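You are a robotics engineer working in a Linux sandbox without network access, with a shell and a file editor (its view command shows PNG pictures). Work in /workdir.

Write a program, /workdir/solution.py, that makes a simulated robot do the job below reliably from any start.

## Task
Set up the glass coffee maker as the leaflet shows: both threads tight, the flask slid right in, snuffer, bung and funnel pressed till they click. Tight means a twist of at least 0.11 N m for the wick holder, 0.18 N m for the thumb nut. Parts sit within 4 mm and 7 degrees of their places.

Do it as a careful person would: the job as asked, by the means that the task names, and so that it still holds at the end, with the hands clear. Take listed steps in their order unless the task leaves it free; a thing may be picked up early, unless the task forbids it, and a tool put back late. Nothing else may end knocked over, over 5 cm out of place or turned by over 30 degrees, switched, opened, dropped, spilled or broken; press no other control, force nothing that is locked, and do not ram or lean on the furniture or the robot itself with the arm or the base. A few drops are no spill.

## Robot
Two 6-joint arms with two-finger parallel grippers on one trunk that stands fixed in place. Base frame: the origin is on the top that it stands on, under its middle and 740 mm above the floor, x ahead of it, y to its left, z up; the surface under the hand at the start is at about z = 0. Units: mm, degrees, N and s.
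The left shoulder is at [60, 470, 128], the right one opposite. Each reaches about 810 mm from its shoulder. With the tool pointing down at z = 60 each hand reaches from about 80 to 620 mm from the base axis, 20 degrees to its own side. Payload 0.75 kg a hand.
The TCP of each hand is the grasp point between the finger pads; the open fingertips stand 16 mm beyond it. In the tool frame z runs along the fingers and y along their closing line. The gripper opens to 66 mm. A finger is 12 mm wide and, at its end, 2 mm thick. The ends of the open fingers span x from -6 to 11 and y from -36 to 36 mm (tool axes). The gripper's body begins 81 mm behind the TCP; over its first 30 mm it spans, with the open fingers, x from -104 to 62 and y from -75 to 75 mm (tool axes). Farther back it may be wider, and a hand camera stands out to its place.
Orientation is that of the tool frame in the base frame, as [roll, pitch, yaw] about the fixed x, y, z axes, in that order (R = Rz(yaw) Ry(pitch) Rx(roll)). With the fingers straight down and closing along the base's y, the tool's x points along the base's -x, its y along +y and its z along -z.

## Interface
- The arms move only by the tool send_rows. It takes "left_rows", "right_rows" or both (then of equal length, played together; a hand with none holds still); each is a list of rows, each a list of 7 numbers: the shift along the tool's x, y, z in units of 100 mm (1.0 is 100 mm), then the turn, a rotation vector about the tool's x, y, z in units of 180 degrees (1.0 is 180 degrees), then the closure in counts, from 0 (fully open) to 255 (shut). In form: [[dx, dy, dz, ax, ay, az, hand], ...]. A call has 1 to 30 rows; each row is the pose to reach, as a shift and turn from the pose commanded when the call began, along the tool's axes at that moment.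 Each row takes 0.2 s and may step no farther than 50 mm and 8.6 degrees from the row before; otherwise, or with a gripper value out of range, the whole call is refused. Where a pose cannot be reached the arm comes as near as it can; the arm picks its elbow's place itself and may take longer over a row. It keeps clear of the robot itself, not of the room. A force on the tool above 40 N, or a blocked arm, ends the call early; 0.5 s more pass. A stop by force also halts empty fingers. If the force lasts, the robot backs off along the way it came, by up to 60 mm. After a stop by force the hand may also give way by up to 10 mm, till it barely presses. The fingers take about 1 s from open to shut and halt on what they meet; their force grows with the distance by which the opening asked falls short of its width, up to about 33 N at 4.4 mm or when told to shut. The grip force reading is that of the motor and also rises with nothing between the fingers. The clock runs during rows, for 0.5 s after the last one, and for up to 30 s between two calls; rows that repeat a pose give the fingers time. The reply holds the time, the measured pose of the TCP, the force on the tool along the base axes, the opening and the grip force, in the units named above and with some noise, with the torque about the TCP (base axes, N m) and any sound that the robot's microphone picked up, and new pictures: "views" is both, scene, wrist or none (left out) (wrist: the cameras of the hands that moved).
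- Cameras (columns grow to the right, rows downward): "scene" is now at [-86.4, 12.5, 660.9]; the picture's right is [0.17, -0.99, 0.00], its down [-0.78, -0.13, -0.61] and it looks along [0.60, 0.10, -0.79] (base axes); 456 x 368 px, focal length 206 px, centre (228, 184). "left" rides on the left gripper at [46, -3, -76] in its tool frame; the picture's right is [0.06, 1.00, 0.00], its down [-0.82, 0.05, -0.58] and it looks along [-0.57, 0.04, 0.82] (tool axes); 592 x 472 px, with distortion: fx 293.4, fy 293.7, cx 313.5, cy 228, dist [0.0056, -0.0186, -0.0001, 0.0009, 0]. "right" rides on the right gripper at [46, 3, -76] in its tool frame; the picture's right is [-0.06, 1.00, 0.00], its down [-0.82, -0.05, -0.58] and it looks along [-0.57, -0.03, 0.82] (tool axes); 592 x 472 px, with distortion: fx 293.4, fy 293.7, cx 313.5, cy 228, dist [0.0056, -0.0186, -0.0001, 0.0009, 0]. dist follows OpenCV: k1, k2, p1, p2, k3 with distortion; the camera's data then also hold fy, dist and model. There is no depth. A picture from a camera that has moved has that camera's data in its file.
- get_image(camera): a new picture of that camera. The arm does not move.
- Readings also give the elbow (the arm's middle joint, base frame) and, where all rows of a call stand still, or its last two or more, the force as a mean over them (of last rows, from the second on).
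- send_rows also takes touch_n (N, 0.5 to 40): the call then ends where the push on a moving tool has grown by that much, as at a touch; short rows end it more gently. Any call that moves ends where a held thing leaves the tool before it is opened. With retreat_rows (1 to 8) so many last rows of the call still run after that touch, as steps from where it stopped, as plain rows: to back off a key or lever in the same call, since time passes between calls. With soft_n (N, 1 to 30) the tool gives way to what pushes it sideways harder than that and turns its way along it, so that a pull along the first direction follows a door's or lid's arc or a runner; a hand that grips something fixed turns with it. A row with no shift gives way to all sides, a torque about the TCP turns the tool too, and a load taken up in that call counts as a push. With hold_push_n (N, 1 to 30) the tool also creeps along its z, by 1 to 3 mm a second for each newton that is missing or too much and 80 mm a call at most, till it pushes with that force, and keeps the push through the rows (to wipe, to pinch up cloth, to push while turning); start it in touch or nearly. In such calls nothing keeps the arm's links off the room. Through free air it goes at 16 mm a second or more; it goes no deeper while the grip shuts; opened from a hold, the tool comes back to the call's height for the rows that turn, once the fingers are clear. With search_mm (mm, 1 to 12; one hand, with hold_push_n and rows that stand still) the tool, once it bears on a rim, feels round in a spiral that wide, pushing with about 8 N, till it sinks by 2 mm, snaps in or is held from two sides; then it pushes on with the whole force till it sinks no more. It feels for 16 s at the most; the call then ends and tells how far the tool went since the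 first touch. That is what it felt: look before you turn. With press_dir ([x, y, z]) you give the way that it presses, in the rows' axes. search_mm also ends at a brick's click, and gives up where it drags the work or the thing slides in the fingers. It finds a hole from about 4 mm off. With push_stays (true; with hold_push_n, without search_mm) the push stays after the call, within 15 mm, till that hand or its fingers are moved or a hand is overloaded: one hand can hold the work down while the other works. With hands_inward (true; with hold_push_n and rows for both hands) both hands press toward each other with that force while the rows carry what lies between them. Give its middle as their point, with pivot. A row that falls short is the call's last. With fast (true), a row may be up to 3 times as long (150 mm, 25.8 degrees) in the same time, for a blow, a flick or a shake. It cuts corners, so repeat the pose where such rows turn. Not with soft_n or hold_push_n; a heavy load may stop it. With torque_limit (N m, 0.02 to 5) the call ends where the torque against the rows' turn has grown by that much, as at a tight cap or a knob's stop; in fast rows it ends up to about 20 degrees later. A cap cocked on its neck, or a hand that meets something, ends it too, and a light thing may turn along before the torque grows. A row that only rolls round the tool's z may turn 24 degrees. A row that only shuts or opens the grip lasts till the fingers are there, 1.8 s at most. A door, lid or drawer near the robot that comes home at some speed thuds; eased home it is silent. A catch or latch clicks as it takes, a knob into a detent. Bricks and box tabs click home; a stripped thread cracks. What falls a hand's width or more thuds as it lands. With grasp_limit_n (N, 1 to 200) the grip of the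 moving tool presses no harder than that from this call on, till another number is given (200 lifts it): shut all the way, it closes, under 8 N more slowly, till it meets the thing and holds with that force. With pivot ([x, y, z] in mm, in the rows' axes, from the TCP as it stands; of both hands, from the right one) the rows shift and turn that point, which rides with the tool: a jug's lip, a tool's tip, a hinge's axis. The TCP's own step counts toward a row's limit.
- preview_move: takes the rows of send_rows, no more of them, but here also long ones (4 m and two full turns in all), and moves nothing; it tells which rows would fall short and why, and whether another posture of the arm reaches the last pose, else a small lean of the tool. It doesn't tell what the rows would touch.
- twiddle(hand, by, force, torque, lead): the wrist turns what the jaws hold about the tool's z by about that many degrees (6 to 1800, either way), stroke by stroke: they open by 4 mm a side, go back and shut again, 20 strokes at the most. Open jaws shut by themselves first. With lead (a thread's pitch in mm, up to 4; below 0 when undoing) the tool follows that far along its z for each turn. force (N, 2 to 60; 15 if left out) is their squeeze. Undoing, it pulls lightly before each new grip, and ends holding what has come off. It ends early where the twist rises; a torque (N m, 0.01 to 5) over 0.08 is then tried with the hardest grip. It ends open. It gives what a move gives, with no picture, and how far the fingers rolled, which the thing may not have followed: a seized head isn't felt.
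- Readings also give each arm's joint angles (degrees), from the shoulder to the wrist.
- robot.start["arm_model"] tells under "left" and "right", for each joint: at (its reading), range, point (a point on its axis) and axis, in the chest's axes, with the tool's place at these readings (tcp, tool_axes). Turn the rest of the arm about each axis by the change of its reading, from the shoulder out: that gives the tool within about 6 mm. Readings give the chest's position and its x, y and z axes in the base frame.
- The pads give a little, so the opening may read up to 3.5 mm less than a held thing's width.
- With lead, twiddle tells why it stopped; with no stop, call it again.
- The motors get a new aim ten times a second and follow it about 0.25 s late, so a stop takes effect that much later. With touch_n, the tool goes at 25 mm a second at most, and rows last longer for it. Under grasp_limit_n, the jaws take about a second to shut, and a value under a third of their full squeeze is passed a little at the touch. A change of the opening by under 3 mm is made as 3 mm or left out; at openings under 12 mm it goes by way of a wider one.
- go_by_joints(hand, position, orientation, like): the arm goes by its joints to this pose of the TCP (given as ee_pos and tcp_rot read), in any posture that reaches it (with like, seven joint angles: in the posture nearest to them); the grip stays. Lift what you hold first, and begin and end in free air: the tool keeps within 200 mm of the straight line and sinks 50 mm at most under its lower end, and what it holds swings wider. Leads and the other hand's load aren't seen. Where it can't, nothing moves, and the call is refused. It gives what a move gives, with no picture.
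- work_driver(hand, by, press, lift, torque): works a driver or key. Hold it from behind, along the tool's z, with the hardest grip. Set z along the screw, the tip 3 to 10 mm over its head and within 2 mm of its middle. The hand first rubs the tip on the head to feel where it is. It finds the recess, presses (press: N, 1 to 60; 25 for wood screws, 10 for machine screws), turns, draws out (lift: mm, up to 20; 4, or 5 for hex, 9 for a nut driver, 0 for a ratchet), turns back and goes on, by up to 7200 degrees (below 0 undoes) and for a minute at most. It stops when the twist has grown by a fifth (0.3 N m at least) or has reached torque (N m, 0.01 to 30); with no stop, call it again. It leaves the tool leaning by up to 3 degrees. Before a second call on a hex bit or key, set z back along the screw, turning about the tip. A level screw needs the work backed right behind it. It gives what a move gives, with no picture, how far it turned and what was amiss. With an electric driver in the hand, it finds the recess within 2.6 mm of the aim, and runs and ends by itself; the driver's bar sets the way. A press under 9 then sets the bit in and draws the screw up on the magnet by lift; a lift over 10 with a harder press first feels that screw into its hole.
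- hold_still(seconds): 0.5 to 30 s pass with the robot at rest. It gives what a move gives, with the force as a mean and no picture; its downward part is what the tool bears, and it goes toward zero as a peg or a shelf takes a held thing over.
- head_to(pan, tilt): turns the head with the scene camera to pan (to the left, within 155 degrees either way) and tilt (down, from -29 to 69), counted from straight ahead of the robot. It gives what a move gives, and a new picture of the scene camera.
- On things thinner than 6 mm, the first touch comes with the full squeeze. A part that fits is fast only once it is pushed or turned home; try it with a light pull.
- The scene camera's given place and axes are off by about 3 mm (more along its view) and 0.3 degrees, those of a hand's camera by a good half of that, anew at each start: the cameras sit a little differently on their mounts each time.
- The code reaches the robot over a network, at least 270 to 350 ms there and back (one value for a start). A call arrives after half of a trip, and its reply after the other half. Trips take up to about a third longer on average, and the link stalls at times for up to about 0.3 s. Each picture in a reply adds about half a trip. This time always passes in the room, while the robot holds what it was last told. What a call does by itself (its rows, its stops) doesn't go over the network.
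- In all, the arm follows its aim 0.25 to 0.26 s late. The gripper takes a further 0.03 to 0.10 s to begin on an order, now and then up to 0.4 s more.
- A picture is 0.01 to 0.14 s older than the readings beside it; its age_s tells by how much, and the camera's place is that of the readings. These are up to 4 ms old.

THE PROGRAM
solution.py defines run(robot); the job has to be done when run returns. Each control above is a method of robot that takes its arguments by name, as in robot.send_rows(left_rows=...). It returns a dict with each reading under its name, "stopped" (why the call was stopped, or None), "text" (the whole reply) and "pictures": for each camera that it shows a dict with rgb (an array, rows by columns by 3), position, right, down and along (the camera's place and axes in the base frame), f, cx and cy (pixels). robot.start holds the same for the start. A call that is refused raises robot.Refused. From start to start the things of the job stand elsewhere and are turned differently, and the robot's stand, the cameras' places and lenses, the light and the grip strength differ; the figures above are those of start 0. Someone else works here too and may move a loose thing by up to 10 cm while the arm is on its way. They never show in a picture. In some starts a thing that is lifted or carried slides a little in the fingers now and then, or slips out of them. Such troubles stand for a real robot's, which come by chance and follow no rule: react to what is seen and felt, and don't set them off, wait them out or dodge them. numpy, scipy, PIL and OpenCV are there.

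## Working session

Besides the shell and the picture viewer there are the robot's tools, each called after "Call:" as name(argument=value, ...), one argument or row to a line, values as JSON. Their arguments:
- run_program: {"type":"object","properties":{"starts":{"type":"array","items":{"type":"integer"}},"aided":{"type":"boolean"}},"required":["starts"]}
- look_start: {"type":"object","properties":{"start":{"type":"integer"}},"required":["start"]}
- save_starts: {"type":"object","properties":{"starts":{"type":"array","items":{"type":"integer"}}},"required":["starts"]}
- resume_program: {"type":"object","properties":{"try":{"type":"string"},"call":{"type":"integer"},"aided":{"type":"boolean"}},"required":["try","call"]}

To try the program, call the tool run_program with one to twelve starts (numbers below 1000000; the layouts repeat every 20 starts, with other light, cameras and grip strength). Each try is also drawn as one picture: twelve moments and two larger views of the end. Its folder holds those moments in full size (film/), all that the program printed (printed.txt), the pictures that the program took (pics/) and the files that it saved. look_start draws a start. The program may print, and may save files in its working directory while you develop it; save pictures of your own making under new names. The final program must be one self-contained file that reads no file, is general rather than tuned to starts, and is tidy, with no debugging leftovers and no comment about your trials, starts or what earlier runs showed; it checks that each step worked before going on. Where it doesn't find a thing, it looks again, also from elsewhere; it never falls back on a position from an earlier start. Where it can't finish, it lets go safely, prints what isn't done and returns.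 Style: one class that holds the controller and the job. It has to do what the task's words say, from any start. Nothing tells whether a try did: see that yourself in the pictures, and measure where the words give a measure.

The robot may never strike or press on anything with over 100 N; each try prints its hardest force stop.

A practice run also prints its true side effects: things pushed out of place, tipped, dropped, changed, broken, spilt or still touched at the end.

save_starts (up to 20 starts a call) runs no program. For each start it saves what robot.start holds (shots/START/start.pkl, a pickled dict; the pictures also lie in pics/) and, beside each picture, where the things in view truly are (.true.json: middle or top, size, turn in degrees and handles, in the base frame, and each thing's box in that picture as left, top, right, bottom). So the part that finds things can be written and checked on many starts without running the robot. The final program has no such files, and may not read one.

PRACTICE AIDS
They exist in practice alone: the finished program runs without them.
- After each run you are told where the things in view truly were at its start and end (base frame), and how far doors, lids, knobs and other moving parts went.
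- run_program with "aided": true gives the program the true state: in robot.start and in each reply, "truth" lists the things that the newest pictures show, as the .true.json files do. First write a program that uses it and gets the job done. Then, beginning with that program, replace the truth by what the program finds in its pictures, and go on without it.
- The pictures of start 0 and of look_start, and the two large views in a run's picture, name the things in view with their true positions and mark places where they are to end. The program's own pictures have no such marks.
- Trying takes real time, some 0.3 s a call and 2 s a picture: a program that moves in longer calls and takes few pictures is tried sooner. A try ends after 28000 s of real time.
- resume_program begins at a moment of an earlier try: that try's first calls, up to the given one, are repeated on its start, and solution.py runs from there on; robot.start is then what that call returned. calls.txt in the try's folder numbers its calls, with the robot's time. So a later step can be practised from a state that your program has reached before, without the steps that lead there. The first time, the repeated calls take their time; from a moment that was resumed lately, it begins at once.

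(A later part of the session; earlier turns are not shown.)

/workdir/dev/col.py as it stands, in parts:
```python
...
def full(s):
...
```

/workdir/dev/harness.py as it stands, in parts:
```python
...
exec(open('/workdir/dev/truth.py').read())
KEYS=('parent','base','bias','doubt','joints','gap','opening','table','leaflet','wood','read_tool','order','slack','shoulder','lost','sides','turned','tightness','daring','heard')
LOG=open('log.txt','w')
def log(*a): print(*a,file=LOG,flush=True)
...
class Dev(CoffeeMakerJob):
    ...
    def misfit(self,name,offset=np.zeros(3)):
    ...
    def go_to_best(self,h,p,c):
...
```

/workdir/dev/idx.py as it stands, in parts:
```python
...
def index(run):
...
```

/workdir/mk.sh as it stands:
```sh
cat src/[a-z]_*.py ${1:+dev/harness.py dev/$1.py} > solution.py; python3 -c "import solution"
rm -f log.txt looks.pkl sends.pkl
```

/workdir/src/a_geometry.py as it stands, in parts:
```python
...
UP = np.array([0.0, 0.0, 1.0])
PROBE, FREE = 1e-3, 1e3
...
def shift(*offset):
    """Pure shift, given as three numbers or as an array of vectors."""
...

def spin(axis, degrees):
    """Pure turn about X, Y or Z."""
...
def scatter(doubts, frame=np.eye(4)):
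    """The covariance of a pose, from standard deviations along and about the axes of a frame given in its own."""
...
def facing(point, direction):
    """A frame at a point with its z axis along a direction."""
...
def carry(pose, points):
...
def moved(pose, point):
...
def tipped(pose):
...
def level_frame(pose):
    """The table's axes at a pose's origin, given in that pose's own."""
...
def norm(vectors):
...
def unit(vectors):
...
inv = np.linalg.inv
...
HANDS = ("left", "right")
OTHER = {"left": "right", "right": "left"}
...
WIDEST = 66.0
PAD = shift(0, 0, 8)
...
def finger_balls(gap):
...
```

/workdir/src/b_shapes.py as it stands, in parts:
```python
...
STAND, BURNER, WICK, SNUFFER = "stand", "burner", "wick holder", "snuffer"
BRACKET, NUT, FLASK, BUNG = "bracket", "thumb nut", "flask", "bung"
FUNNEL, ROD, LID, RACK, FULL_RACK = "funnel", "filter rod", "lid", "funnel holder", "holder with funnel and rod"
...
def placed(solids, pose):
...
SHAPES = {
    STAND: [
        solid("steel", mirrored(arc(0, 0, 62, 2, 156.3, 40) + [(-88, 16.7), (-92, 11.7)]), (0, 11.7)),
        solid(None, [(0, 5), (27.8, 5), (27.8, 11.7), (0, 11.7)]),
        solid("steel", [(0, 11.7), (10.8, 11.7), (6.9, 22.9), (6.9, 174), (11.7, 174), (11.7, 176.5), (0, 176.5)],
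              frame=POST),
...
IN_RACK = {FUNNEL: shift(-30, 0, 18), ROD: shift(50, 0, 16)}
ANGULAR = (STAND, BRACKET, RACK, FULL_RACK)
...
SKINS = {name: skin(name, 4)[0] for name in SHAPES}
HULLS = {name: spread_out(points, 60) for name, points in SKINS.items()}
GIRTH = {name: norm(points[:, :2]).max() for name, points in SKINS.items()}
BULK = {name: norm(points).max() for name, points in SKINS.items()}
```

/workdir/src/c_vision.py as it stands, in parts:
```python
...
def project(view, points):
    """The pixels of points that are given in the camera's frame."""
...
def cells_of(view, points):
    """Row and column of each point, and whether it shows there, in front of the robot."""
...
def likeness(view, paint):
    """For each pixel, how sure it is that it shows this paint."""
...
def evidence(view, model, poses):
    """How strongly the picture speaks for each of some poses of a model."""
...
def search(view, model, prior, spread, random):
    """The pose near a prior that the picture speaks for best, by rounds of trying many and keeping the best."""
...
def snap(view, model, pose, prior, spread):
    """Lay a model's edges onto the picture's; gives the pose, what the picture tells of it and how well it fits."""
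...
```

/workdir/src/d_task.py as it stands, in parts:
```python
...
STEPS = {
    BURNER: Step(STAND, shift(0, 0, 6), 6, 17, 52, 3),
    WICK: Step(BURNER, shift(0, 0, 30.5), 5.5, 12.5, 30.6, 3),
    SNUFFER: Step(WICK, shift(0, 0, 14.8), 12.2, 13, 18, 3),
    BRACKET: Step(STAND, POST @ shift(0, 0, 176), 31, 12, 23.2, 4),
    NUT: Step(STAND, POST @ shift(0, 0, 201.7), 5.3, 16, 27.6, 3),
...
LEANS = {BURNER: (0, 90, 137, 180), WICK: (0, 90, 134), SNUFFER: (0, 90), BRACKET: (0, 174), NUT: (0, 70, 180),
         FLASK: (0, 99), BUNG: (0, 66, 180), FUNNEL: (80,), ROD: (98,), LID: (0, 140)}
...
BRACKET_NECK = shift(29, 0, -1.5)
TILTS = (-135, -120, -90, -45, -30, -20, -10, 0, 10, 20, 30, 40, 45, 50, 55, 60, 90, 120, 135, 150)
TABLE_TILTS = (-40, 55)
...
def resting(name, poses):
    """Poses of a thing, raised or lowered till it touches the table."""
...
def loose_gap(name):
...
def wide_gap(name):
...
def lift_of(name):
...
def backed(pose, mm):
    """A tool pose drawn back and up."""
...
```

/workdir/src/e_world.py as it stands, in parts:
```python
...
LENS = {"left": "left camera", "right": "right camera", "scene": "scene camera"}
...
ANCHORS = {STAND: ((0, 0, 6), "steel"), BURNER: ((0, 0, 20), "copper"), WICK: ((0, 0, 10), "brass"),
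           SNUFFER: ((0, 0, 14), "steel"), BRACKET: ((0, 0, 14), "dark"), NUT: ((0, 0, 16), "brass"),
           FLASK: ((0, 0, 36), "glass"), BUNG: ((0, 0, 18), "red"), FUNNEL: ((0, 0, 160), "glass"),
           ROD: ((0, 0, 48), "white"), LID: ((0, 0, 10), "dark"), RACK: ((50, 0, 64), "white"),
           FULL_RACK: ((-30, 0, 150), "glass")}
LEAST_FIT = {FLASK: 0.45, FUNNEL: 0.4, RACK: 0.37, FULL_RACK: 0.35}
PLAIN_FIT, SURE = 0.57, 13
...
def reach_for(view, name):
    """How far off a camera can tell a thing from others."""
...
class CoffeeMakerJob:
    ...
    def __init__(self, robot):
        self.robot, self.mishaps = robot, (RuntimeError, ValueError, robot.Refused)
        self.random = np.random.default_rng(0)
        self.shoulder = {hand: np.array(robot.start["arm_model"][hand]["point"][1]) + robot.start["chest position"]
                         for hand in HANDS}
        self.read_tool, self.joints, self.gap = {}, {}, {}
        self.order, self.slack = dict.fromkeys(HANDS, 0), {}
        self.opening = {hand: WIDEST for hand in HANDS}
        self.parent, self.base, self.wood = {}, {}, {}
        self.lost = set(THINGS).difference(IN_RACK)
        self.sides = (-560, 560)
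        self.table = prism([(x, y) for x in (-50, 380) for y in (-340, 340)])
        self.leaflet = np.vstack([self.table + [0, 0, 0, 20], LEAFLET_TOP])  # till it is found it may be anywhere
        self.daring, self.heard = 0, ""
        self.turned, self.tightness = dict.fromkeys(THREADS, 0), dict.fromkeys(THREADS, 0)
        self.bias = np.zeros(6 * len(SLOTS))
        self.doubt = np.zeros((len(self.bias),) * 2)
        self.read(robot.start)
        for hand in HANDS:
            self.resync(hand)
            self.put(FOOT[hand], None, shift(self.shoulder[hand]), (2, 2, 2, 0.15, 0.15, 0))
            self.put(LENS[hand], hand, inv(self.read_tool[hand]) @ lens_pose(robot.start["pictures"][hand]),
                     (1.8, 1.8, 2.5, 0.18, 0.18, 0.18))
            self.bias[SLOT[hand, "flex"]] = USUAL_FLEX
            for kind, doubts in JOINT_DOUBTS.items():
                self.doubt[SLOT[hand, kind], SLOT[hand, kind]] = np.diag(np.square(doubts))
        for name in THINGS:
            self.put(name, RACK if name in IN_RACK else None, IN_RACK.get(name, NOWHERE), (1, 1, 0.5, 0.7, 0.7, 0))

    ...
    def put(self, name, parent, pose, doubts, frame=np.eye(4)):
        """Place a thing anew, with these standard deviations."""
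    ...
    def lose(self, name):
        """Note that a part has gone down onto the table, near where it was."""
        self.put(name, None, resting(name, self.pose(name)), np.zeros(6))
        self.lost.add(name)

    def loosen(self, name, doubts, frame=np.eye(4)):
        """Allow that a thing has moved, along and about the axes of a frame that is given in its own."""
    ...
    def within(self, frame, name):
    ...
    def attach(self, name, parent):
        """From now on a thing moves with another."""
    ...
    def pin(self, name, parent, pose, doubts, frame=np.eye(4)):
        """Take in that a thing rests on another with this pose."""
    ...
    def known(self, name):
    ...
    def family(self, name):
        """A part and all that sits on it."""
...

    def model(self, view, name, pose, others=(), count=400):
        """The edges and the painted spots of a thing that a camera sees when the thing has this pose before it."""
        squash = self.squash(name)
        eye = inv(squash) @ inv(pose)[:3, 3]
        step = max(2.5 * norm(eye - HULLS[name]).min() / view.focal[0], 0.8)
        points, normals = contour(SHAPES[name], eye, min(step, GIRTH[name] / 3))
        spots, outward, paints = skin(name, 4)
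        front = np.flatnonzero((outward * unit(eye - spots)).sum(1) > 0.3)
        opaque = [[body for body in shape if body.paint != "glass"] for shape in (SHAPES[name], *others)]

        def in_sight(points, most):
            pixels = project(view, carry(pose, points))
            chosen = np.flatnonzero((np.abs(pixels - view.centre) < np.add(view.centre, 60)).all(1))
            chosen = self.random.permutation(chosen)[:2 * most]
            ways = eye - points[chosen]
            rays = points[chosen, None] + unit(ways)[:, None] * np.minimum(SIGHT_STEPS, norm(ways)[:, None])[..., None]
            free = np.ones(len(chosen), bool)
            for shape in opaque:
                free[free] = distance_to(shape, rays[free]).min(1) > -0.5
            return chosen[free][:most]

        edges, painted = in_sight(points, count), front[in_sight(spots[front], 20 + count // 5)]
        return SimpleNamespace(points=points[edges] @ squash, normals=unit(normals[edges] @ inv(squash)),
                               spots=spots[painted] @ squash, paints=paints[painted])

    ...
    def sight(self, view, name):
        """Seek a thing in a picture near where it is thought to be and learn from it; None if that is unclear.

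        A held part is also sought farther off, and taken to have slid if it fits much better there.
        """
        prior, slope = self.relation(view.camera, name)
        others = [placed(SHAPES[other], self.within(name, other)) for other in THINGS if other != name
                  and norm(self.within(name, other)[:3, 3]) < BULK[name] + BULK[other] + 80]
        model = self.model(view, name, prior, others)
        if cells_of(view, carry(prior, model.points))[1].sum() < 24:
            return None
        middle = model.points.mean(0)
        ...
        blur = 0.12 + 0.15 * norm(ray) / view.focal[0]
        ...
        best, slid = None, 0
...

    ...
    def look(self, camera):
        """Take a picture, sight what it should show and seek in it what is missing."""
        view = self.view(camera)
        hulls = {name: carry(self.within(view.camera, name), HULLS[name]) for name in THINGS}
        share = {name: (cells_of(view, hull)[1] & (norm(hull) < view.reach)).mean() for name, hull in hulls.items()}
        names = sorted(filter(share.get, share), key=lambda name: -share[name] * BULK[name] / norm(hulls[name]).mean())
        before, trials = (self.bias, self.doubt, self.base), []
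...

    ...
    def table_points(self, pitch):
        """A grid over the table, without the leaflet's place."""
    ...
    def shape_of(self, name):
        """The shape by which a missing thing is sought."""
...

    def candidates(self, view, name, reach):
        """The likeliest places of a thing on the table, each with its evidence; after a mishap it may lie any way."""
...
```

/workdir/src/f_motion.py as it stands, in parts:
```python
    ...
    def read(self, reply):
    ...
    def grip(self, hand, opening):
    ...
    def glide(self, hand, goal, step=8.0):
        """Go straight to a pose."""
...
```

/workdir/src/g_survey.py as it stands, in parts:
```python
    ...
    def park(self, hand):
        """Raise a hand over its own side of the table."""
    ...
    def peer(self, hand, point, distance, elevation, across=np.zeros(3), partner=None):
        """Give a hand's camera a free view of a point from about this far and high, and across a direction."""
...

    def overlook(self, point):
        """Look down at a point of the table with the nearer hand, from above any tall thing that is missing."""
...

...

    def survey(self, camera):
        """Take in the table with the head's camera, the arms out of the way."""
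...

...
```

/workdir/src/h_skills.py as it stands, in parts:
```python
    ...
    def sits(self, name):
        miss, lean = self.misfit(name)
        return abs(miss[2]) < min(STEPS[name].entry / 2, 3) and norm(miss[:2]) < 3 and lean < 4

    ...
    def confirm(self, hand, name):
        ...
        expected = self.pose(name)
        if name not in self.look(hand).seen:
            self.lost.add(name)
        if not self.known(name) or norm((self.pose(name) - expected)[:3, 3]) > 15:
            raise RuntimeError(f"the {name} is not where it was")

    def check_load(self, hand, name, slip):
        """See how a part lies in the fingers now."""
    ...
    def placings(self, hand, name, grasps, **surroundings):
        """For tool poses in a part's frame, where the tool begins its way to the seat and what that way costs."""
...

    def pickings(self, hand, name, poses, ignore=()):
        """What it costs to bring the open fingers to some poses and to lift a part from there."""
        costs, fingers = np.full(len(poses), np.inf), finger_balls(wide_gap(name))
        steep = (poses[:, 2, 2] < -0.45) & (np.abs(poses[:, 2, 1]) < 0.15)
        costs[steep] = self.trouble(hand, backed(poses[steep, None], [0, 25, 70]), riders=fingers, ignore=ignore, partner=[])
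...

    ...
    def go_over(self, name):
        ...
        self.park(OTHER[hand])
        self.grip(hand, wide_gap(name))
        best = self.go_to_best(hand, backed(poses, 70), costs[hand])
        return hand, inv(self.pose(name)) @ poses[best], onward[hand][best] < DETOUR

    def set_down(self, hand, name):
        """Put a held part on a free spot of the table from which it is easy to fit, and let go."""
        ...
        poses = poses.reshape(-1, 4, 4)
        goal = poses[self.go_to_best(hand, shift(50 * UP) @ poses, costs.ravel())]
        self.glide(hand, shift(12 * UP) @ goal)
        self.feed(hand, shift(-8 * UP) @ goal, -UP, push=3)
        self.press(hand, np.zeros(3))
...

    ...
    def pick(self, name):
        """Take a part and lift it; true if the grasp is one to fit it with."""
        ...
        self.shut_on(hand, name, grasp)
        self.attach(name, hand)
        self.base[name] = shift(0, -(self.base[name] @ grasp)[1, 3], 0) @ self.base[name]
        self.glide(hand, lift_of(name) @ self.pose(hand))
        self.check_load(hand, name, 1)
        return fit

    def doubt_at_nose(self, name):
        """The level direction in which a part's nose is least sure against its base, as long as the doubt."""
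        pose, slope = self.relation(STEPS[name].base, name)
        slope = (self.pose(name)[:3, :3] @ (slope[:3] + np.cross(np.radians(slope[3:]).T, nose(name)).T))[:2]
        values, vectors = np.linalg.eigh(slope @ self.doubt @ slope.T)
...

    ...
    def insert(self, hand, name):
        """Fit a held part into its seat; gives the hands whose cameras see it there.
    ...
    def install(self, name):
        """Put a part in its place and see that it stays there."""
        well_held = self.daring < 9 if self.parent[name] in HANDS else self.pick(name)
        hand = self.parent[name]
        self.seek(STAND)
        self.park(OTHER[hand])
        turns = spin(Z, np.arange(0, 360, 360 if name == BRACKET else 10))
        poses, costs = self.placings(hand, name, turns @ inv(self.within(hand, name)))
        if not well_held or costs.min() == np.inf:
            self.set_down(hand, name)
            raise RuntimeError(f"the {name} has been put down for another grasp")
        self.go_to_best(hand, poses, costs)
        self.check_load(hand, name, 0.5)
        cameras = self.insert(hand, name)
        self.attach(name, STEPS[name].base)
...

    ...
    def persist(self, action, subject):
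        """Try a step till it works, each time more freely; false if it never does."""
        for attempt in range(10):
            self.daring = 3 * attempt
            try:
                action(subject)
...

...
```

View /workdir/runs/050_start7/film.png

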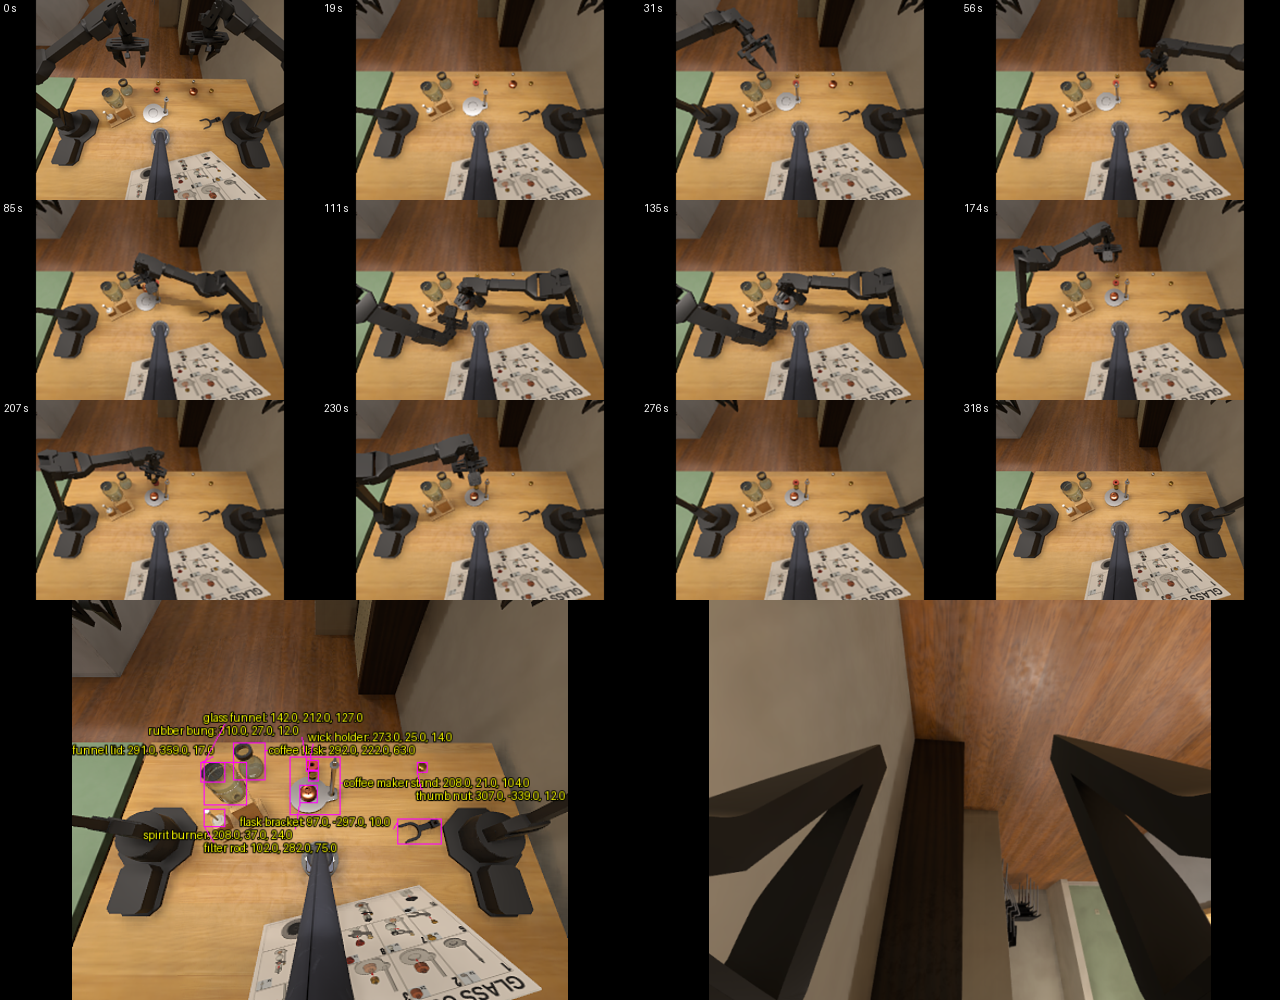

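```bash
cd /workdir && cat > dev/t39.py <<'P'
import re,glob,sys,numpy as np
for f in sorted(sum([glob.glob(f'runs/{r}_start*/log.txt') for r in sys.argv[1:]],[])):
    cur=None; ctx=''
    for l in open(f):
        m=re.match(r'=== install (.*) call',l)
        if m: cur=m.group(1)
        elif l.startswith('==='): cur=None
        m=re.match(r'(\d+) LOOK \d+ (\w+) (.*)',l)
        if m: ctx=m.group(1)+' '+m.group(2)+' '+m.group(3)[-22:]
        if 'left the tool' in l: print(f[5:16],'DROP',cur,ctx,l[3:40])
        if cur and l.startswith('      '+cur) and 'mv[' in l and 'confirm' not in ctx and 'pick' not in ctx[-5:]:
            mv=np.array(re.search(r'mv\[(.*?)\]',l).group(1).split(),float)
            if np.abs(mv[:3]).max()>3.5 and cur!='funnel' or 'SLID' in l: print(f[5:16],ctx,re.sub(' +',' ',l.strip())[:135])
P
python3 dev/t39.py 049 050
```

```text
049_start11 515 scene install/pick/seek bung ok n61 fit0.83 ev29 chi0 d783 mv[ 3.3 0.5 -5.6 -0. 1. 0.2] err[ 1.6 2. -0. ] tilt 0.2/0
049_start12 200 left line_up/watch/peer snuffer ok n47 fit0.66 ev16 chi3 d228 mv[ 6.9 0.8 0.6 -1.4 -0.9 0.3] err[10.1 -1.2 0.2] tilt 1.1/1
049_start12 205 left install/insert/line_up snuffer ok n45 fit0.66 ev9 chi1 d235 mv[ 4.1 0.8 0.9 -0.6 -0.4 -0. ] err[10.3 -1.1 0.3] tilt 0.4/0
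049_start12 219 left module>/install/insert snuffer ok n43 fit0.70 ev6 chi1 d238 mv[ 5.1 0.9 1.9 -0.7 -0.6 0.1] err[10.3 -1.2 -0.3] tilt 0.4/1
049_start12 DROP thumb nut 288 right nstall/pick/check_load ~ stopped in row 6 (right hand): the 
049_start12 291 scene install/pick/seek thumb nut NO n69 fit0.15 ev-16 chi6 d902 mv[ 29.1 -31. -51.9 -0. -0.2 -0.4] err[68.3 36.3 -0.5] tilt 0.0/180
049_start12 328 right seek/overlook/peer thumb nut NO n72 fit0.14 ev-23 chi3 d528 mv[ 0.3 3.7 3.2 -0.5 -0.3 0.2] err[68.3 36.3 -0.5] tilt 0.0/180
049_start14 29 left line_up/watch/peer burner ok n215 fit0.61 ev24 chi5 d232 mv[-4. -2.1 -1.5 0.2 -0.2 -0. ] err[ 2.8 0.6 -0.4] tilt 0.1/1
049_start14 36 left install/insert/line_up burner ok n200 fit0.65 ev22 chi5 d242 mv[-3.6 -1.4 -1.6 0.9 0.4 -0.2] err[ 2.6 1.2 -0.3] tilt 0.3/1
049_start16 27 right le>/install/check_load burner ok n377 fit0.55 ev30 chi5 d115 mv[-0.3 -0.3 -4.8 -0.9 0.9 -0. ] err[ 4.6 1. -0.1] tilt 1.1/2
049_start17 548 scene install/pick/seek bung NO n60 fit0.21 ev-15 chi0 d677 mv[ 1.6 -0.9 -6.1 -0.2 -0.2 0. ] err[-1. 89.7 0.1] tilt 0.1/0
049_start18 198 left line_up/watch/peer snuffer ok n54 fit0.73 ev20 chi7 d178 mv[ 4.4 -1.6 0.4 0.9 -1. -0.7] err[1. 0.1 0.1] tilt 1.7/1
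049_start18 707 left le>/install/check_load filter rod ok n239 fit0.55 ev19 chi4 d175 mv[ 4.4 -1.8 -2.9 -1.6 -3.6 -0. ] err[0.4 0.7 1.1] tilt 3.4/1
049_start5/ 29 left line_up/watch/peer burner ok n231 fit0.69 ev22 chi9 d231 mv[-0.3 -4.9 -2.5 -1. 0.1 0. ] err[ 2.3 -1.1 0.5] tilt 0.3/1
049_start5/ 37 left install/insert/line_up burner ok n227 fit0.67 ev22 chi6 d245 mv[-0.6 -4. -3.2 -0.7 0.2 0. ] err[ 2.6 -0. -0.3] tilt 0.6/0
049_start9/ 28 left line_up/watch/peer burner ok n182 fit0.66 ev12 chi11 d185 mv[-0.9 8.6 -1.2 -0.1 -0.2 -0.9] err[ 3.6 -1.3 3. ] tilt 0.5/1
049_start9/ 28 left line_up/watch/peer burner ok n180 fit0.58 ev12 chi9 d183 mv[ 0.2 7.8 -0.4 0.6 -0.2 -0.9] err[ 3.9 -1.4 3.1] tilt 0.7/1
049_start9/ 80 left line_up/watch/peer wick holder ok n163 fit0.68 ev21 chi5 d143 mv[ 0.3 3.7 -0.7 -0.7 -0.8 -0. ] err[ 4. -1.5 0.6] tilt 0.5/0
049_start9/ 287 left line_up/watch/peer snuffer ok n59 fit0.73 ev32 chi2 d228 mv[ 4.8 2. 0.4 0.4 -1.3 -0.2] err[ 3. -0.4 -0.3] tilt 0.4/1
049_start9/ 292 left install/insert/line_up snuffer ok n57 fit0.71 ev18 chi1 d233 mv[ 4.1 1.7 0.9 0.2 -0.4 -0.2] err[2.7 0.2 0.2] tilt 0.1/0
049_start9/ 310 left _code/<module>/install snuffer ok n65 fit0.82 ev25 chi2 d238 mv[ 4.4 2. 1.4 -0.3 0.8 -0.3] err[ 3.6 -0.7 0.7] tilt 0.3/0
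050_start10 404 left _code/<module>/install snuffer ok n64 fit0.66 ev26 chi3 d239 mv[-3.7 1.1 1. 1.1 -1.9 -0.1] err[-3.4 1.2 0.6] tilt 1.6/0
050_start10 915 left _code/<module>/install bung ok n359 fit0.82 ev45 chi3 d129 mv[-0.6 4. 1.2 -0.2 0.3 0. ] err[-2. 1.5 0.5] tilt 0.4/0
050_start10 931 left nstall/pick/check_load funnel ok n274 fit0.40 ev16 chi3 d247 mv[-20. -12.3 2.5 -3.2 5.5 -0.6] SLID3 err[-0.8 -0.1 -1. ] tilt 6.0/5
050_start10 940 left install/insert/line_up funnel ok n273 fit0.46 ev14 chi1 d246 mv[-2. -1. 0.3 -0.4 0.7 -0.1] SLID1 err[-1.4 0.8 0.4] tilt 0.8/0
050_start12 218 left module>/install/insert snuffer ok n39 fit0.72 ev10 chi1 d239 mv[ 4. 1.4 1.9 -0.1 -0.3 -0.1] err[10.3 -0.9 0.4] tilt 0.1/0
050_start12 222 left _code/<module>/install snuffer ok n62 fit0.74 ev20 chi1 d239 mv[ 4.3 1.2 1. -0.2 0. -0.1] err[ 9.8 -2.3 0.1] tilt 0.3/0
050_start12 610 left install/insert/line_up funnel ok n246 fit0.53 ev8 chi0 d252 mv[-1.9 0.5 0.1 0.2 0.5 -0. ] SLID3 err[ 9.4 -2.5 0.2] tilt 0.8/1
050_start12 681 right line_up/watch/peer filter rod ok n340 fit0.65 ev22 chi13 d151 mv[ 3.7 2.9 -0. 0.4 -2.3 0.1] err[ 7.8 0.4 -0.7] tilt 2.2/2
050_start14 18 scene install/pick/seek burner NO n90 fit0.08 ev-17 chi0 d780 mv[-5.6 3.4 8.3 -0.1 0.5 -0.1] err[-81.8 -57.1 0.1] tilt 0.1/0
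050_start14 18 scene install/pick/seek burner ok n39 fit0.89 ev36 chi0 d784 mv[ 0.3 0.4 3.7 -1. 0.7 -0.4] err[-4.5 -0.3 2.5] tilt 137.2/0
050_start14 590 left nstall/pick/check_load funnel ok n209 fit0.38 ev2 chi3 d254 mv[ 5.7 3.7 2.7 0.8 -1.5 0.3] SLID1 err[ 1. -1.9 -0.4] tilt 1.7/5
050_start14 592 left le>/install/check_load funnel ok n211 fit0.40 ev9 chi2 d257 mv[10.3 5.3 -1.1 1.9 -3. -0.9] SLID3 err[ 2.7 -0.8 -1.3] tilt 3.5/3
050_start14 637 left module>/install/insert funnel ok n198 fit0.42 ev8 chi2 d259 mv[-3.4 7.1 0.7 2.1 0.8 -0.3] SLID1 err[ 2.2 0.2 -0. ] tilt 2.1/2
050_start15 41 left install/insert/line_up burner ok n190 fit0.63 ev31 chi5 d308 mv[-7.5 0.6 -1.1 0. -0.1 0.1] err[0.7 3. 0.3] tilt 0.6/1
050_start15 256 left line_up/watch/peer snuffer ok n81 fit0.60 ev23 chi2 d186 mv[ 3.6 -0.2 -0.5 -0. 1.2 0.1] err[0.1 1.5 0.9] tilt 0.1/1
050_start15 275 left module>/install/insert snuffer ok n91 fit0.66 ev29 chi3 d180 mv[ 6.2 -0. -0.1 0.5 -1.3 0.2] err[ 0.6 1. -0.2] tilt 0.6/1
050_start15 279 left _code/<module>/install snuffer ok n84 fit0.64 ev29 chi2 d180 mv[ 5.4 0.2 -0.2 0. 0.4 -0.1] err[0.9 1.4 0.8] tilt 0.2/0
050_start15 572 right _code/<module>/install flask ok n400 fit0.54 ev26 chi1 d240 mv[-0.1 -3.8 0.7 -1.6 -0.2 0.1] err[-0.9 1.3 0.6] tilt 1.4/0
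050_start15 639 right nstall/pick/check_load funnel ok n217 fit0.48 ev4 chi5 d243 mv[-0.4 -6.3 2.6 -2. 0.5 -0.3] SLID1 err[-0.1 -0.7 -0.2] tilt 2.1/4
050_start15 641 right le>/install/check_load funnel ok n245 fit0.57 ev17 chi6 d247 mv[ 5.7 -7.9 -1. -2.3 -1.9 -0.6] SLID1 err[ 1.2 0.9 -1.5] tilt 3.7/4
050_start16 216 left module>/install/insert snuffer ok n40 fit0.79 ev7 chi1 d148 mv[-0.3 -0.3 -2.6 -3.7 1.1 0. ] SLID3 err[ 4.7 0.2 -1.9] tilt 3.6/1
050_start16 580 left nstall/pick/check_load funnel ok n214 fit0.47 ev3 chi3 d256 mv[ 4.9 18.4 1.1 5. -1.4 -0.2] SLID3 err[-0.3 2.3 -1.6] tilt 5.3/4
050_start16 593 right line_up/watch/peer funnel ok n278 fit0.44 ev4 chi5 d139 mv[-9.5 -0. 0.7 0.6 3. -0.7] SLID1 err[ 2.4 -1.5 -1.2] tilt 3.7/2
050_start16 599 right install/insert/line_up funnel ok n287 fit0.49 ev4 chi3 d143 mv[-7.9 -1. -0.6 0.3 2.6 -0.2] SLID1 err[ 3.5 -1.9 -0.5] tilt 2.4/2
050_start16 602 left install/insert/line_up funnel ok n224 fit0.51 ev9 chi4 d258 mv[ 6.6 -5.1 -0.3 -1.9 -2.5 0.8] SLID1 err[ 2.3 1.3 -1.5] tilt 3.3/3
050_start17 203 right line_up/watch/peer snuffer ok n27 fit0.78 ev9 chi0 d181 mv[-0.4 0.5 -0.5 -2.9 3.9 -0. ] SLID3 err[ 3.3 0.5 -0.2] tilt 4.9/1
050_start17 608 right nstall/pick/check_load funnel ok n237 fit0.50 ev15 chi3 d256 mv[-0.5 3. 0.4 1.6 0.3 -0.7] SLID1 err[ 5.6 0.3 -1. ] tilt 1.7/2
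050_start17 684 left line_up/watch/peer filter rod ok n333 fit0.63 ev20 chi14 d151 mv[ 1. 4.9 1.3 2. -0. -0.1] err[ 4.4 -0.6 -0.4] tilt 0.9/0
050_start2/ 38 left install/insert/line_up burner ok n183 fit0.62 ev19 chi13 d248 mv[-1.5 -3.9 -1.3 -0.2 0.8 -0.6] err[7.7 0.2 0.2] tilt 0.6/1
050_start2/ 46 left install/insert/line_up burner ok n190 fit0.61 ev19 chi6 d246 mv[-0.8 -4.3 -1.5 -0.4 0.7 -0.4] err[7.2 0.1 0. ] tilt 0.1/0
050_start2/ 74 right nstall/pick/check_load wick holder ok n274 fit0.71 ev33 chi5 d112 mv[-0.1 -0.1 -5. 0.1 0.4 -0. ] err[6.8 0. 1. ] tilt 0.4/0
050_start2/ DROP bracket 242 right nstall/pick/check_load ~ stopped in row 8 (right hand): the 
050_start3/ 218 left install/insert/line_up snuffer ok n44 fit0.68 ev3 chi2 d184 mv[ 2.8 -3. 0.8 2. 1.9 0.1] SLID3 err[2.2 0. 1.2] tilt 2.5/2
050_start3/ 234 left module>/install/insert snuffer ok n53 fit0.77 ev7 chi1 d148 mv[-0.9 -2.4 -1. -5.7 -1.6 0. ] SLID3 err[ 2. -0.9 -1.5] tilt 6.3/1
050_start3/ 509 left install/insert/line_up flask ok n339 fit0.62 ev28 chi8 d205 mv[-0. 0.3 -5.6 0.3 0. -0. ] SLID1 err[ 2. -0.2 0.1] tilt 0.2/0
050_start3/ DROP funnel 682 right install/pick/confirm ~ stopped in row 5 (right hand): the 
050_start4/ 45 scene install/pick/seek burner ok n72 fit0.74 ev24 chi1 d900 mv[ 12.7 -2.9 -14.6 1. 0.6 0.2] err[2.5 2.2 0.1] tilt 0.2/0
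050_start4/ 67 right install/insert/line_up burner ok n333 fit0.67 ev29 chi8 d190 mv[-1.2 3.7 -1.1 0.5 0.6 0.2] err[ 1.6 1.7 -0.3] tilt 0.4/0
050_start4/ 231 left line_up/watch/peer snuffer ok n66 fit0.83 ev21 chi7 d137 mv[ 4.2 0.9 -0. -0.6 -0.2 0.2] err[2.4 1.1 0. ] tilt 1.6/2
050_start4/ 251 left module>/install/insert snuffer ok n64 fit0.55 ev16 chi7 d154 mv[ 4.2 2.7 2.9 -1. -1.2 0.3] err[ 2.3 0.9 -0.1] tilt 1.0/0
050_start4/ 331 right le>/install/check_load thumb nut ok n163 fit0.68 ev22 chi11 d110 mv[ 0.1 0.2 -3.6 0.9 0. -0.1] err[ 2.2 2.8 -1.5] tilt 0.6/1
050_start7/ 79 left nstall/pick/check_load wick holder ok n270 fit0.62 ev16 chi16 d115 mv[-0.4 0.2 -9.2 0.7 -1. -0.1] err[3.7 1.3 2.2] tilt 1.1/1
050_start7/ DROP wick holder 79 left nstall/pick/check_load ~ stopped in row 15 (left hand): the 
```

```bash
cd /workdir && cp -r src old/src_050 && python3 - <<'P'
import sys; sys.path.insert(0,'dev'); from ed import sub
# ---- world
sub('e_world','''        self.lost = set(THINGS).difference(IN_RACK)
''','''        self.lost, self.tumbled = set(THINGS).difference(IN_RACK), set()
''')
sub('e_world','''        """Note that a part has gone down onto the table, near where it was."""
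        self.put(name, None, resting(name, self.pose(name)), np.zeros(6))
        self.lost.add(name)
''','''        """Note that a part has gone down near where it was, and may lie any way."""
        self.put(name, None, resting(name, self.pose(name)), np.zeros(6))
        self.lost.add(name)
        self.tumbled.add(name)
''')
sub('e_world','''        others = [placed(SHAPES[other], self.within(name, other)) for other in THINGS if other != name
                  and norm(self.within(name, other)[:3, 3]) < BULK[name] + BULK[other] + 80]
''','''        others = self.neighbours(name, self.pose(name))
''')
sub('e_world','''    def model(self''','''    def neighbours(self, name, pose):
        """The shapes of the things that may hide one with this pose, in its frame."""
        return [placed(SHAPES[other], inv(pose) @ self.pose(other)) for other in THINGS
                if other != name and norm((self.pose(other) - pose)[:3, 3]) < BULK[name] + BULK[other] + 80]

    def model(self''')
sub('e_world','''        hulls = {name: carry(self.within(view.camera, name), HULLS[name]) for name in THINGS}
''','''        hulls = {name: carry(self.within(view.camera, name), HULLS[name])
                 for name in THINGS if name not in self.lost & self.tumbled or self.parent[name]}
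''')
s=open('src/e_world.py').read()
s=s[:s.index('    def candidates(self')]+'''    def seats(self, name):
        """Where a part that has tumbled may have dropped in, upright."""
        seats = [(STEPS[name].base, STEPS[name].seat)] + [(RACK, IN_RACK.get(name))] * (name in IN_RACK)
        return [self.pose(base) @ seat for base, seat in seats]

    def propped(self, name, points):
        """Whether a thing with its anchor over some points of the table may have tumbled onto another."""
        others = np.vstack([carry(self.pose(other), HULLS[other]) for other in THINGS if other != name])
        return (cdist(points[:, :2], others[:, :2]).min(1) < SPAN[name] + 8) & (name in self.tumbled)

    def candidates(self, view, name, reach):
        """The likeliest places of a thing on the table, each with its evidence."""
        into = inv(self.pose(view.camera))
        pitch = np.clip(GIRTH[name] / 5, 2.5, 6)
        grid = self.table_points(pitch)
        grid = grid[norm(carry(into, grid)) < reach]
        anchor, paint = ANCHORS[name]
        telling = cv2.GaussianBlur(likeness(view, paint), (0, 0), 0.8)
        rests, poses = LEANS[name] if name in self.tumbled else (0,), []
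        for lean in [*rests, *(odd for odd in range(0, 181, 30) if np.abs(np.subtract(rests, odd)).min() > 14)]:
            rest = resting(name, spin(Y, lean))
            turns = spin(Z, np.arange(0, 360, 10 if name in ANGULAR or tipped(rest) else 360)) @ rest
            cells, shown = cells_of(view, carry(into, grid + moved(rest, anchor) * UP))
            likely = grid[shown & (telling[cells] > 0.08)]
            likely = likely if lean in rests else likely[self.propped(name, likely)]
            likely = self.random.permutation(likely)[:(60000 if lean in rests else 20000) // len(turns)]
            poses += [shift(likely - moved(turn, anchor) * [1, 1, 0]) @ turn for turn in turns]
        poses = np.vstack(poses)
        if not len(poses):
            return []
        eyes = inv(into @ poses)[:, :3, 3]
        aspects = np.unique(np.round(unit(eyes) * 3), axis=0, return_inverse=True)[1].ravel()
        scores, found = np.zeros(len(poses)), []
        for aspect in set(aspects):
            own = np.flatnonzero(aspects == aspect)
            model = self.model(view, name, into @ poses[own[norm(eyes[own] - eyes[own].mean(0)).argmin()]], count=50)
            scores[own] = np.concatenate([evidence(view, model, into @ poses[own[first:first + 2000]])
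                                          for first in range(0, len(own), 2000)])
        while len(found) < (16 if name in self.tumbled else 8) and scores.max(initial=0) > 0:
            pose = poses[scores.argmax()]
            alike = np.abs(poses[:, :3, 2 * (name not in ANGULAR):3] - pose[:3, 2 * (name not in ANGULAR):3]).max((1, 2)) < 0.3
            scores[alike & (norm(moved(poses, anchor) - moved(pose, anchor)) < 0.2 * GIRTH[name] + 12)] = 0
            found.append(self.judge(view, name, pose, pitch))
        return found

    def judge(self, view, name, pose, doubt, others=()):
        """How sure it is that a thing lies near a pose, and its best pose there."""
        camera, anchor = self.pose(view.camera), moved(pose, ANCHORS[name][0])
        prior, yaw = inv(camera) @ pose, 6 * (name in ANGULAR or tipped(pose))
        spread = scatter([doubt, doubt, 1, 0, 0, yaw], inv(pose) @ shift(anchor))
        if self.propped(name, anchor[None])[0]:
            spread += scatter([0, 0, 7, *[min(200 / SPAN[name], 10)] * 3], inv(pose) @ facing(anchor, camera[:3, 3] - anchor))
        model = self.model(view, name, prior, others, 200)
        if len(model.points) < 8:
            return 0, pose
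        fit = snap(view, model, search(view, model, prior, spread, self.random), prior, spread)
        sureness = evidence(view, model, fit.pose[None])[0] * fit.fit * (fit.fit > LEAST_FIT.get(name, PLAIN_FIT))
        return sureness * (2 if name in (RACK, FULL_RACK, FUNNEL) else 1), camera @ fit.pose

    def blot(self, view, names):
        """Let the patches of a picture that known things explain count for nothing else, unless a part may lie on them."""
        for name in set(names).difference([STAND, RACK] if self.lost & self.tumbled else []):
            pose = self.within(view.camera, name)
            pixels = project(view, carry(pose, SKINS[name])).round().astype(int)
            for pixel in pixels[(np.abs(pixels) < 1000).all(1)]:
                cv2.circle(view.cover, pixel.tolist(), int(2.5 * view.focal[0] / norm(pose[:3, 3])) + 1, 0, -1)

    def place(self, view, name, pose):
        """Take a missing thing to lie where a picture shows it."""
        askew, level, camera = 1.5 * tipped(pose), level_frame(pose), self.pose(view.camera)
        if self.propped(name, moved(pose, ANCHORS[name][0])[None])[0]:
            self.put(name, view.camera, inv(camera) @ pose, (4, 4, 4, 5, 5, 5), shift(ANCHORS[name][0]))
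            self.attach(name, None)
        else:
            self.put(name, view.camera, inv(camera) @ pose,
                     (3, 3, 3, 1 + askew, 1 + askew, 3 * (name in ANGULAR or tipped(pose))), level)
            self.pin(name, None, resting(name, pose), np.add((FREE, FREE, 0.3, 0.2, 0.2, FREE), askew), level)
        self.lost.remove(name)

    def find(self, view):
        """Place those missing things that a picture shows, the surest first; gives their names.

        The head's camera is too far off to tell how a thing lies that has tumbled.
        """
        names = [name for name in THINGS if name in self.lost - (self.tumbled if view.camera == LENS["scene"] else set())]
        finds = [(name, *self.judge(view, name, seat, 2, self.neighbours(name, seat)))
                 for name in names if name in self.tumbled for seat in self.seats(name)]
        self.blot(view, filter(self.known, THINGS) if names else ())
        finds += [(name, *find) for name in names
                  for find in self.candidates(view, self.shape_of(name), reach_for(view, name))]
        found = []
        while finds := [find for find in finds if find[1] > SURE]:
            name, _, pose = max(finds, key=lambda find: find[1])
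            self.place(view, name, pose)
            found += [member for member in self.family(name) if self.sight(view, member)]
            self.blot(view, self.family(name))
            finds = [(other, self.judge(view, self.shape_of(other), at, 1)[0] if norm((at - pose)[:2, 3]) < 250 else score, at)
                     for other, score, at in finds if other != name]
        return found
'''
open('src/e_world.py','w').write(s)
sub('e_world','''LEAST_FIT = ''','''SPAN = {name: norm(SKINS[name] - anchor).max() for name, (anchor, _) in ANCHORS.items()}
LEAST_FIT = ''')
# ---- survey
s=open('src/g_survey.py').read()
a,b=s.index('    def overlook(self'),s.index('    def survey(self')
s=s[:a]+'''    def overlook(self, point, distance):
        """Look down at a point with a hand, as a rule the nearer one."""
        hand = "left" if point[1] > 10 * self.daring * self.random.normal() else "right"
        self.park(OTHER[hand])
        self.grip(hand, WIDEST)
        return self.peer(hand, point, distance, 70)

    def haunts(self, name):
        """Points at which to look for a thing: where it was, where the head may see it, then all of the table."""
        for hand in HANDS:
            self.park(hand)
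        view, shape = self.look("scene"), self.shape_of(name)
        guesses = sorted(self.candidates(view, shape, view.reach), key=lambda guess: -guess[0])
        poses = [self.pose(name)] * bool(self.pose(name)[2, 3] > -100) + [pose for _, pose in guesses[:4]]
        spots = [moved(pose, ANCHORS[name][0]) for pose in poses + (self.seats(name) if name in self.tumbled else [])]
        sweep = self.table_points(60)
        sweep = sweep[np.min([norm(sweep - shoulder * [1, 1, 0]) for shoulder in self.shoulder.values()], 0) > 130]
        return np.array(spots + sorted(sweep, key=lambda spot: norm(spot - (spots or sweep)[0])))

    def seek(self, name):
        """Make sure that a thing's place is known; how one lies that has tumbled is settled from close by."""
        if self.known(name):
            return
        root = next(lost for lost in self.lost if name in self.family(lost))
        if self.daring and root in LEANS:
            self.tumbled.add(root)
        spots = self.haunts(root)
        while len(spots) and not self.known(name):
            spot, spots = spots[0], spots[1:]
            with suppress(RuntimeError):
                view = self.overlook(spot, 380 - spot[2] if self.lost & {STAND, FLASK, FUNNEL, RACK} else 280)
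                ahead = carry(inv(self.pose(view.camera)), spots[:, None] + 25 * np.vstack([np.eye(3), -np.eye(2, 3)]))
                spots = spots[~(cells_of(view, ahead)[1] & (norm(ahead) < reach_for(view, root))).all(1)]
                if root in self.tumbled - self.lost and self.parent[root] is None:
                    self.lost.add(root)
                    self.overlook(moved(self.pose(root), ANCHORS[root][0]), 140 + SPAN[root])
        if not self.known(name):
            raise RuntimeError(f"the {name} is nowhere to be seen")

'''+s[b:]
open('src/g_survey.py','w').write(s)
# ---- skills
sub('h_skills','''        goal = poses[self.go_to_best(hand, shift(50 * UP) @ poses, costs.ravel())]
        self.glide(hand, shift(12 * UP) @ goal)
''','''        self.lower(hand, name, poses[self.go_to_best(hand, shift(50 * UP) @ poses, costs.ravel())])

    def lower(self, hand, name, goal):
        """Lower a held part till it bears, with the tool near a pose; let go and see how it lies."""
        self.glide(hand, shift(12 * UP) @ goal)
''')
sub('h_skills','''        self.grip(hand, wide_gap(name))
        self.glide(hand, backed(self.pose(hand), 70))
''','''        self.grip(hand, wide_gap(name))
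        self.glide(hand, backed(self.pose(hand), 70))
        self.look(hand)
''')
sub('h_skills','''        self.attach(name, hand)
        self.base[name] = shift(0, -(self.base[name] @ grasp)[1, 3], 0) @ self.base[name]
        self.glide(hand, lift_of(name) @ self.pose(hand))
        self.check_load(hand, name, 1)
        return fit
''','''        self.attach(name, hand)
        self.base[name] = shift(0, -(self.base[name] @ grasp)[1, 3], 0) @ self.base[name]
        rest, pads = self.pose(name), self.within(name, hand) @ PAD
        self.glide(hand, lift_of(name) @ self.pose(hand))
        self.check_load(hand, name, 1)
        if name not in IN_RACK and self.daring < 9 and (rest @ (self.within(name, hand) @ PAD - pads))[2, 3] > 4:
            self.lower(hand, name, shift((rest - self.pose(name))[2, 3] * UP) @ self.pose(hand))
            raise RuntimeError(f"the {name} slid in the fingers and has been put back")
        return fit
''')
sub('h_skills','''        """Put a part in its place and see that it stays there."""
        well_held = self.daring < 9 if self.parent[name] in HANDS else self.pick(name)
        hand = self.parent[name]
        self.seek(STAND)
        self.park(OTHER[hand])
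        turns = spin(Z, np.arange(0, 360, 360 if name == BRACKET else 10))
        poses, costs = self.placings(hand, name, turns @ inv(self.within(hand, name)))
        if not well_held or costs.min() == np.inf:
            self.set_down(hand, name)
            raise RuntimeError(f"the {name} has been put down for another grasp")
        self.go_to_best(hand, poses, costs)
        self.check_load(hand, name, 0.5)
''','''        """Put a part in its place and see that it stays there."""
        self.seek(name)
        miss, lean = self.misfit(name)
        if name == FLASK and self.parent[name] not in HANDS and abs(miss[2]) < 5 and norm(miss) < 25:
            self.attach(name, BRACKET)  # it hangs in the fork already, from where it is pushed in
            return
        hand = self.fetch(name)
        self.check_load(hand, name, 0.5)
''')
sub('h_skills','miss, lean = self.misfit(name)\n        if name == FLASK','miss = self.misfit(name)[0]\n        if name == FLASK')
sub('h_skills','''    def doubt_at_nose(self''','''    def fetch(self, name):
        """Bring a part to the start of its approach, putting it down for another grasp if need be; gives the hand."""
        turns = spin(Z, np.arange(0, 360, 360 if name == BRACKET else 10))
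        for _ in range(4):
            well_held = self.daring < 9 if self.parent[name] in HANDS else self.pick(name)
            hand = self.parent[name]
            self.seek(STAND)
            self.park(OTHER[hand])
            poses, costs = self.placings(hand, name, turns @ inv(self.within(hand, name)))
            if well_held and costs.min() < np.inf:
                self.go_to_best(hand, poses, costs)
                return hand
            self.set_down(hand, name)
        raise RuntimeError(f"no grasp suits the {name}")

    def doubt_at_nose(self''')
sub('h_skills','''        if name not in self.look(hand).seen:
            self.lost.add(name)
''','''        if name not in self.look(hand).seen:
            self.lost.add(name)
            self.loosen(name, (3, 3, 3, 2, 2, 0))
''')
sub('h_skills','''        for attempt in range(10):
            self.daring = 3 * attempt
''','''        for daring in (0, 3, 3, 6, 9, 3, 6, 9, 12, 6, 15, 20):
            self.daring = daring
''')
sub('h_skills','''        costs, fingers = np.full(len(poses), np.inf), finger_balls(wide_gap(name))
''','''        costs, fingers = np.full(len(poses), np.inf), finger_balls(self.pick_gap(name))
''')
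sub('h_skills','''        self.grip(hand, wide_gap(name))
        best =''','''        self.grip(hand, self.pick_gap(name))
        best =''')
sub('h_skills','''    def pickings(self''','''    def pick_gap(self, name):
        return wide_gap(name) if self.daring < 6 else loose_gap(name)

    def pickings(self''')
sub('d_task','TILTS = (-135, -120, -90, -45, -30, -20, -10, 0, 10, 20, 30, 40, 45, 50, 55, 60, 90, 120, 135, 150)','TILTS = (-150, -135, -120, -90, -45, -30, -20, -10, 0, 10, 20, 30, 40, 45, 50, 55, 60, 90, 120, 135, 150, 180)')
sub('dev/harness.py',"'lost','sides'","'lost','tumbled','sides'")
P
sh mk.sh m1; cat dev/off.py dev/v.py
```

```text
exec(open('dev/tsurvey.py').read())
import copy
def looks(run):
    f=open(f'runs/{run}/looks.pkl','rb'); out=[]
    while True:
        try: out.append(pickle.load(f))
        except (EOFError,pickle.UnpicklingError): return out
def restore(l,j=None):
    if j is None: j=CoffeeMakerJob(Fake(1)); j.__dict__.update(copy.deepcopy(l['state']))
    else:
        for h in HANDS: j.forget_drift(h,l['state']['joints'][h]-j.joints[h])
        for k in ('joints','gap'): setattr(j,k,copy.deepcopy(l['state'][k]))
    p={**l['picture'],'rgb':cv2.imdecode(l['picture']['rgb'],1)}
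    return j,j.view(l['camera'],p),np.ascontiguousarray(p['rgb'][...,::-1])
"""v.py NAME RUN:look ... : crop round NAME, plain and with the fitted model (green ok / red not)"""
exec(open('dev/off.py').read())
def nth(run,n,C={}):
    if run not in C: C[run]=looks(run)
    return [l for l in C[run] if l["call"]>=n][0]
def crop(j,v,im,name,size=380,flip=True):
    T=j.within(v.camera,name); px=project(v,carry(T,HULLS[name])); px=np.clip(px,0,[591,471]); c=(px.min(0)+px.max(0))/2; w=int(min(max(np.ptp(px,axis=0).max()*1.25,70),470))
    o=np.clip(c-w/2,0,[im.shape[1]-w,im.shape[0]-w]).astype(int); k=size/w
    a=cv2.resize(im[o[1]:o[1]+w,o[0]:o[0]+w],(size,size),interpolation=cv2.INTER_CUBIC); b=a.copy(); j.last=None; ok=j.sight(v,name); txt=str(ok)
    if j.last:
        f,m=j.last[:2]; P=carry(f.pose,m.points); u=project(v,P); sh=cells_of(v,P)[1]; N=m.normals@f.pose[:3,:3].T; off,con=find_edges(v,u,unit(N[:,:2]),2)
        q=con**2/(con**2+.035**2)/(1+(off/.7)**2); txt+=f' {f.fit:.2f}'
        for p,s,g in zip(u,sh,q): cv2.circle(b,tuple(((p+.5-o)*k).astype(int)),1,(0,int(255*min(1,g*1.5)),int(255*min(1,2-2*g))) if s else (255,0,0),-1)
    if flip and v.camera!=LENS['scene']: a,b=(np.ascontiguousarray(x[::-1,::-1]) for x in (a,b))
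    cv2.putText(b,txt,(4,16),0,.5,(255,255,255),1); return [a,b]
if __name__=='__main__':
    ims=[]; name=None
    for s in sys.argv[1:]:
        if ':' not in s: name=eval(s); continue
        run,ns=s.split(':')
        for n in ns.split(','):
            j,v,im=restore(nth(run.replace('_','_start'),int(n))); ims+=crop(j,v,im,name) if name else [np.ascontiguousarray(im[::-1,::-1] if v.camera!=LENS['scene'] else im)]
    mosaic(ims,4 if name else 3)
```

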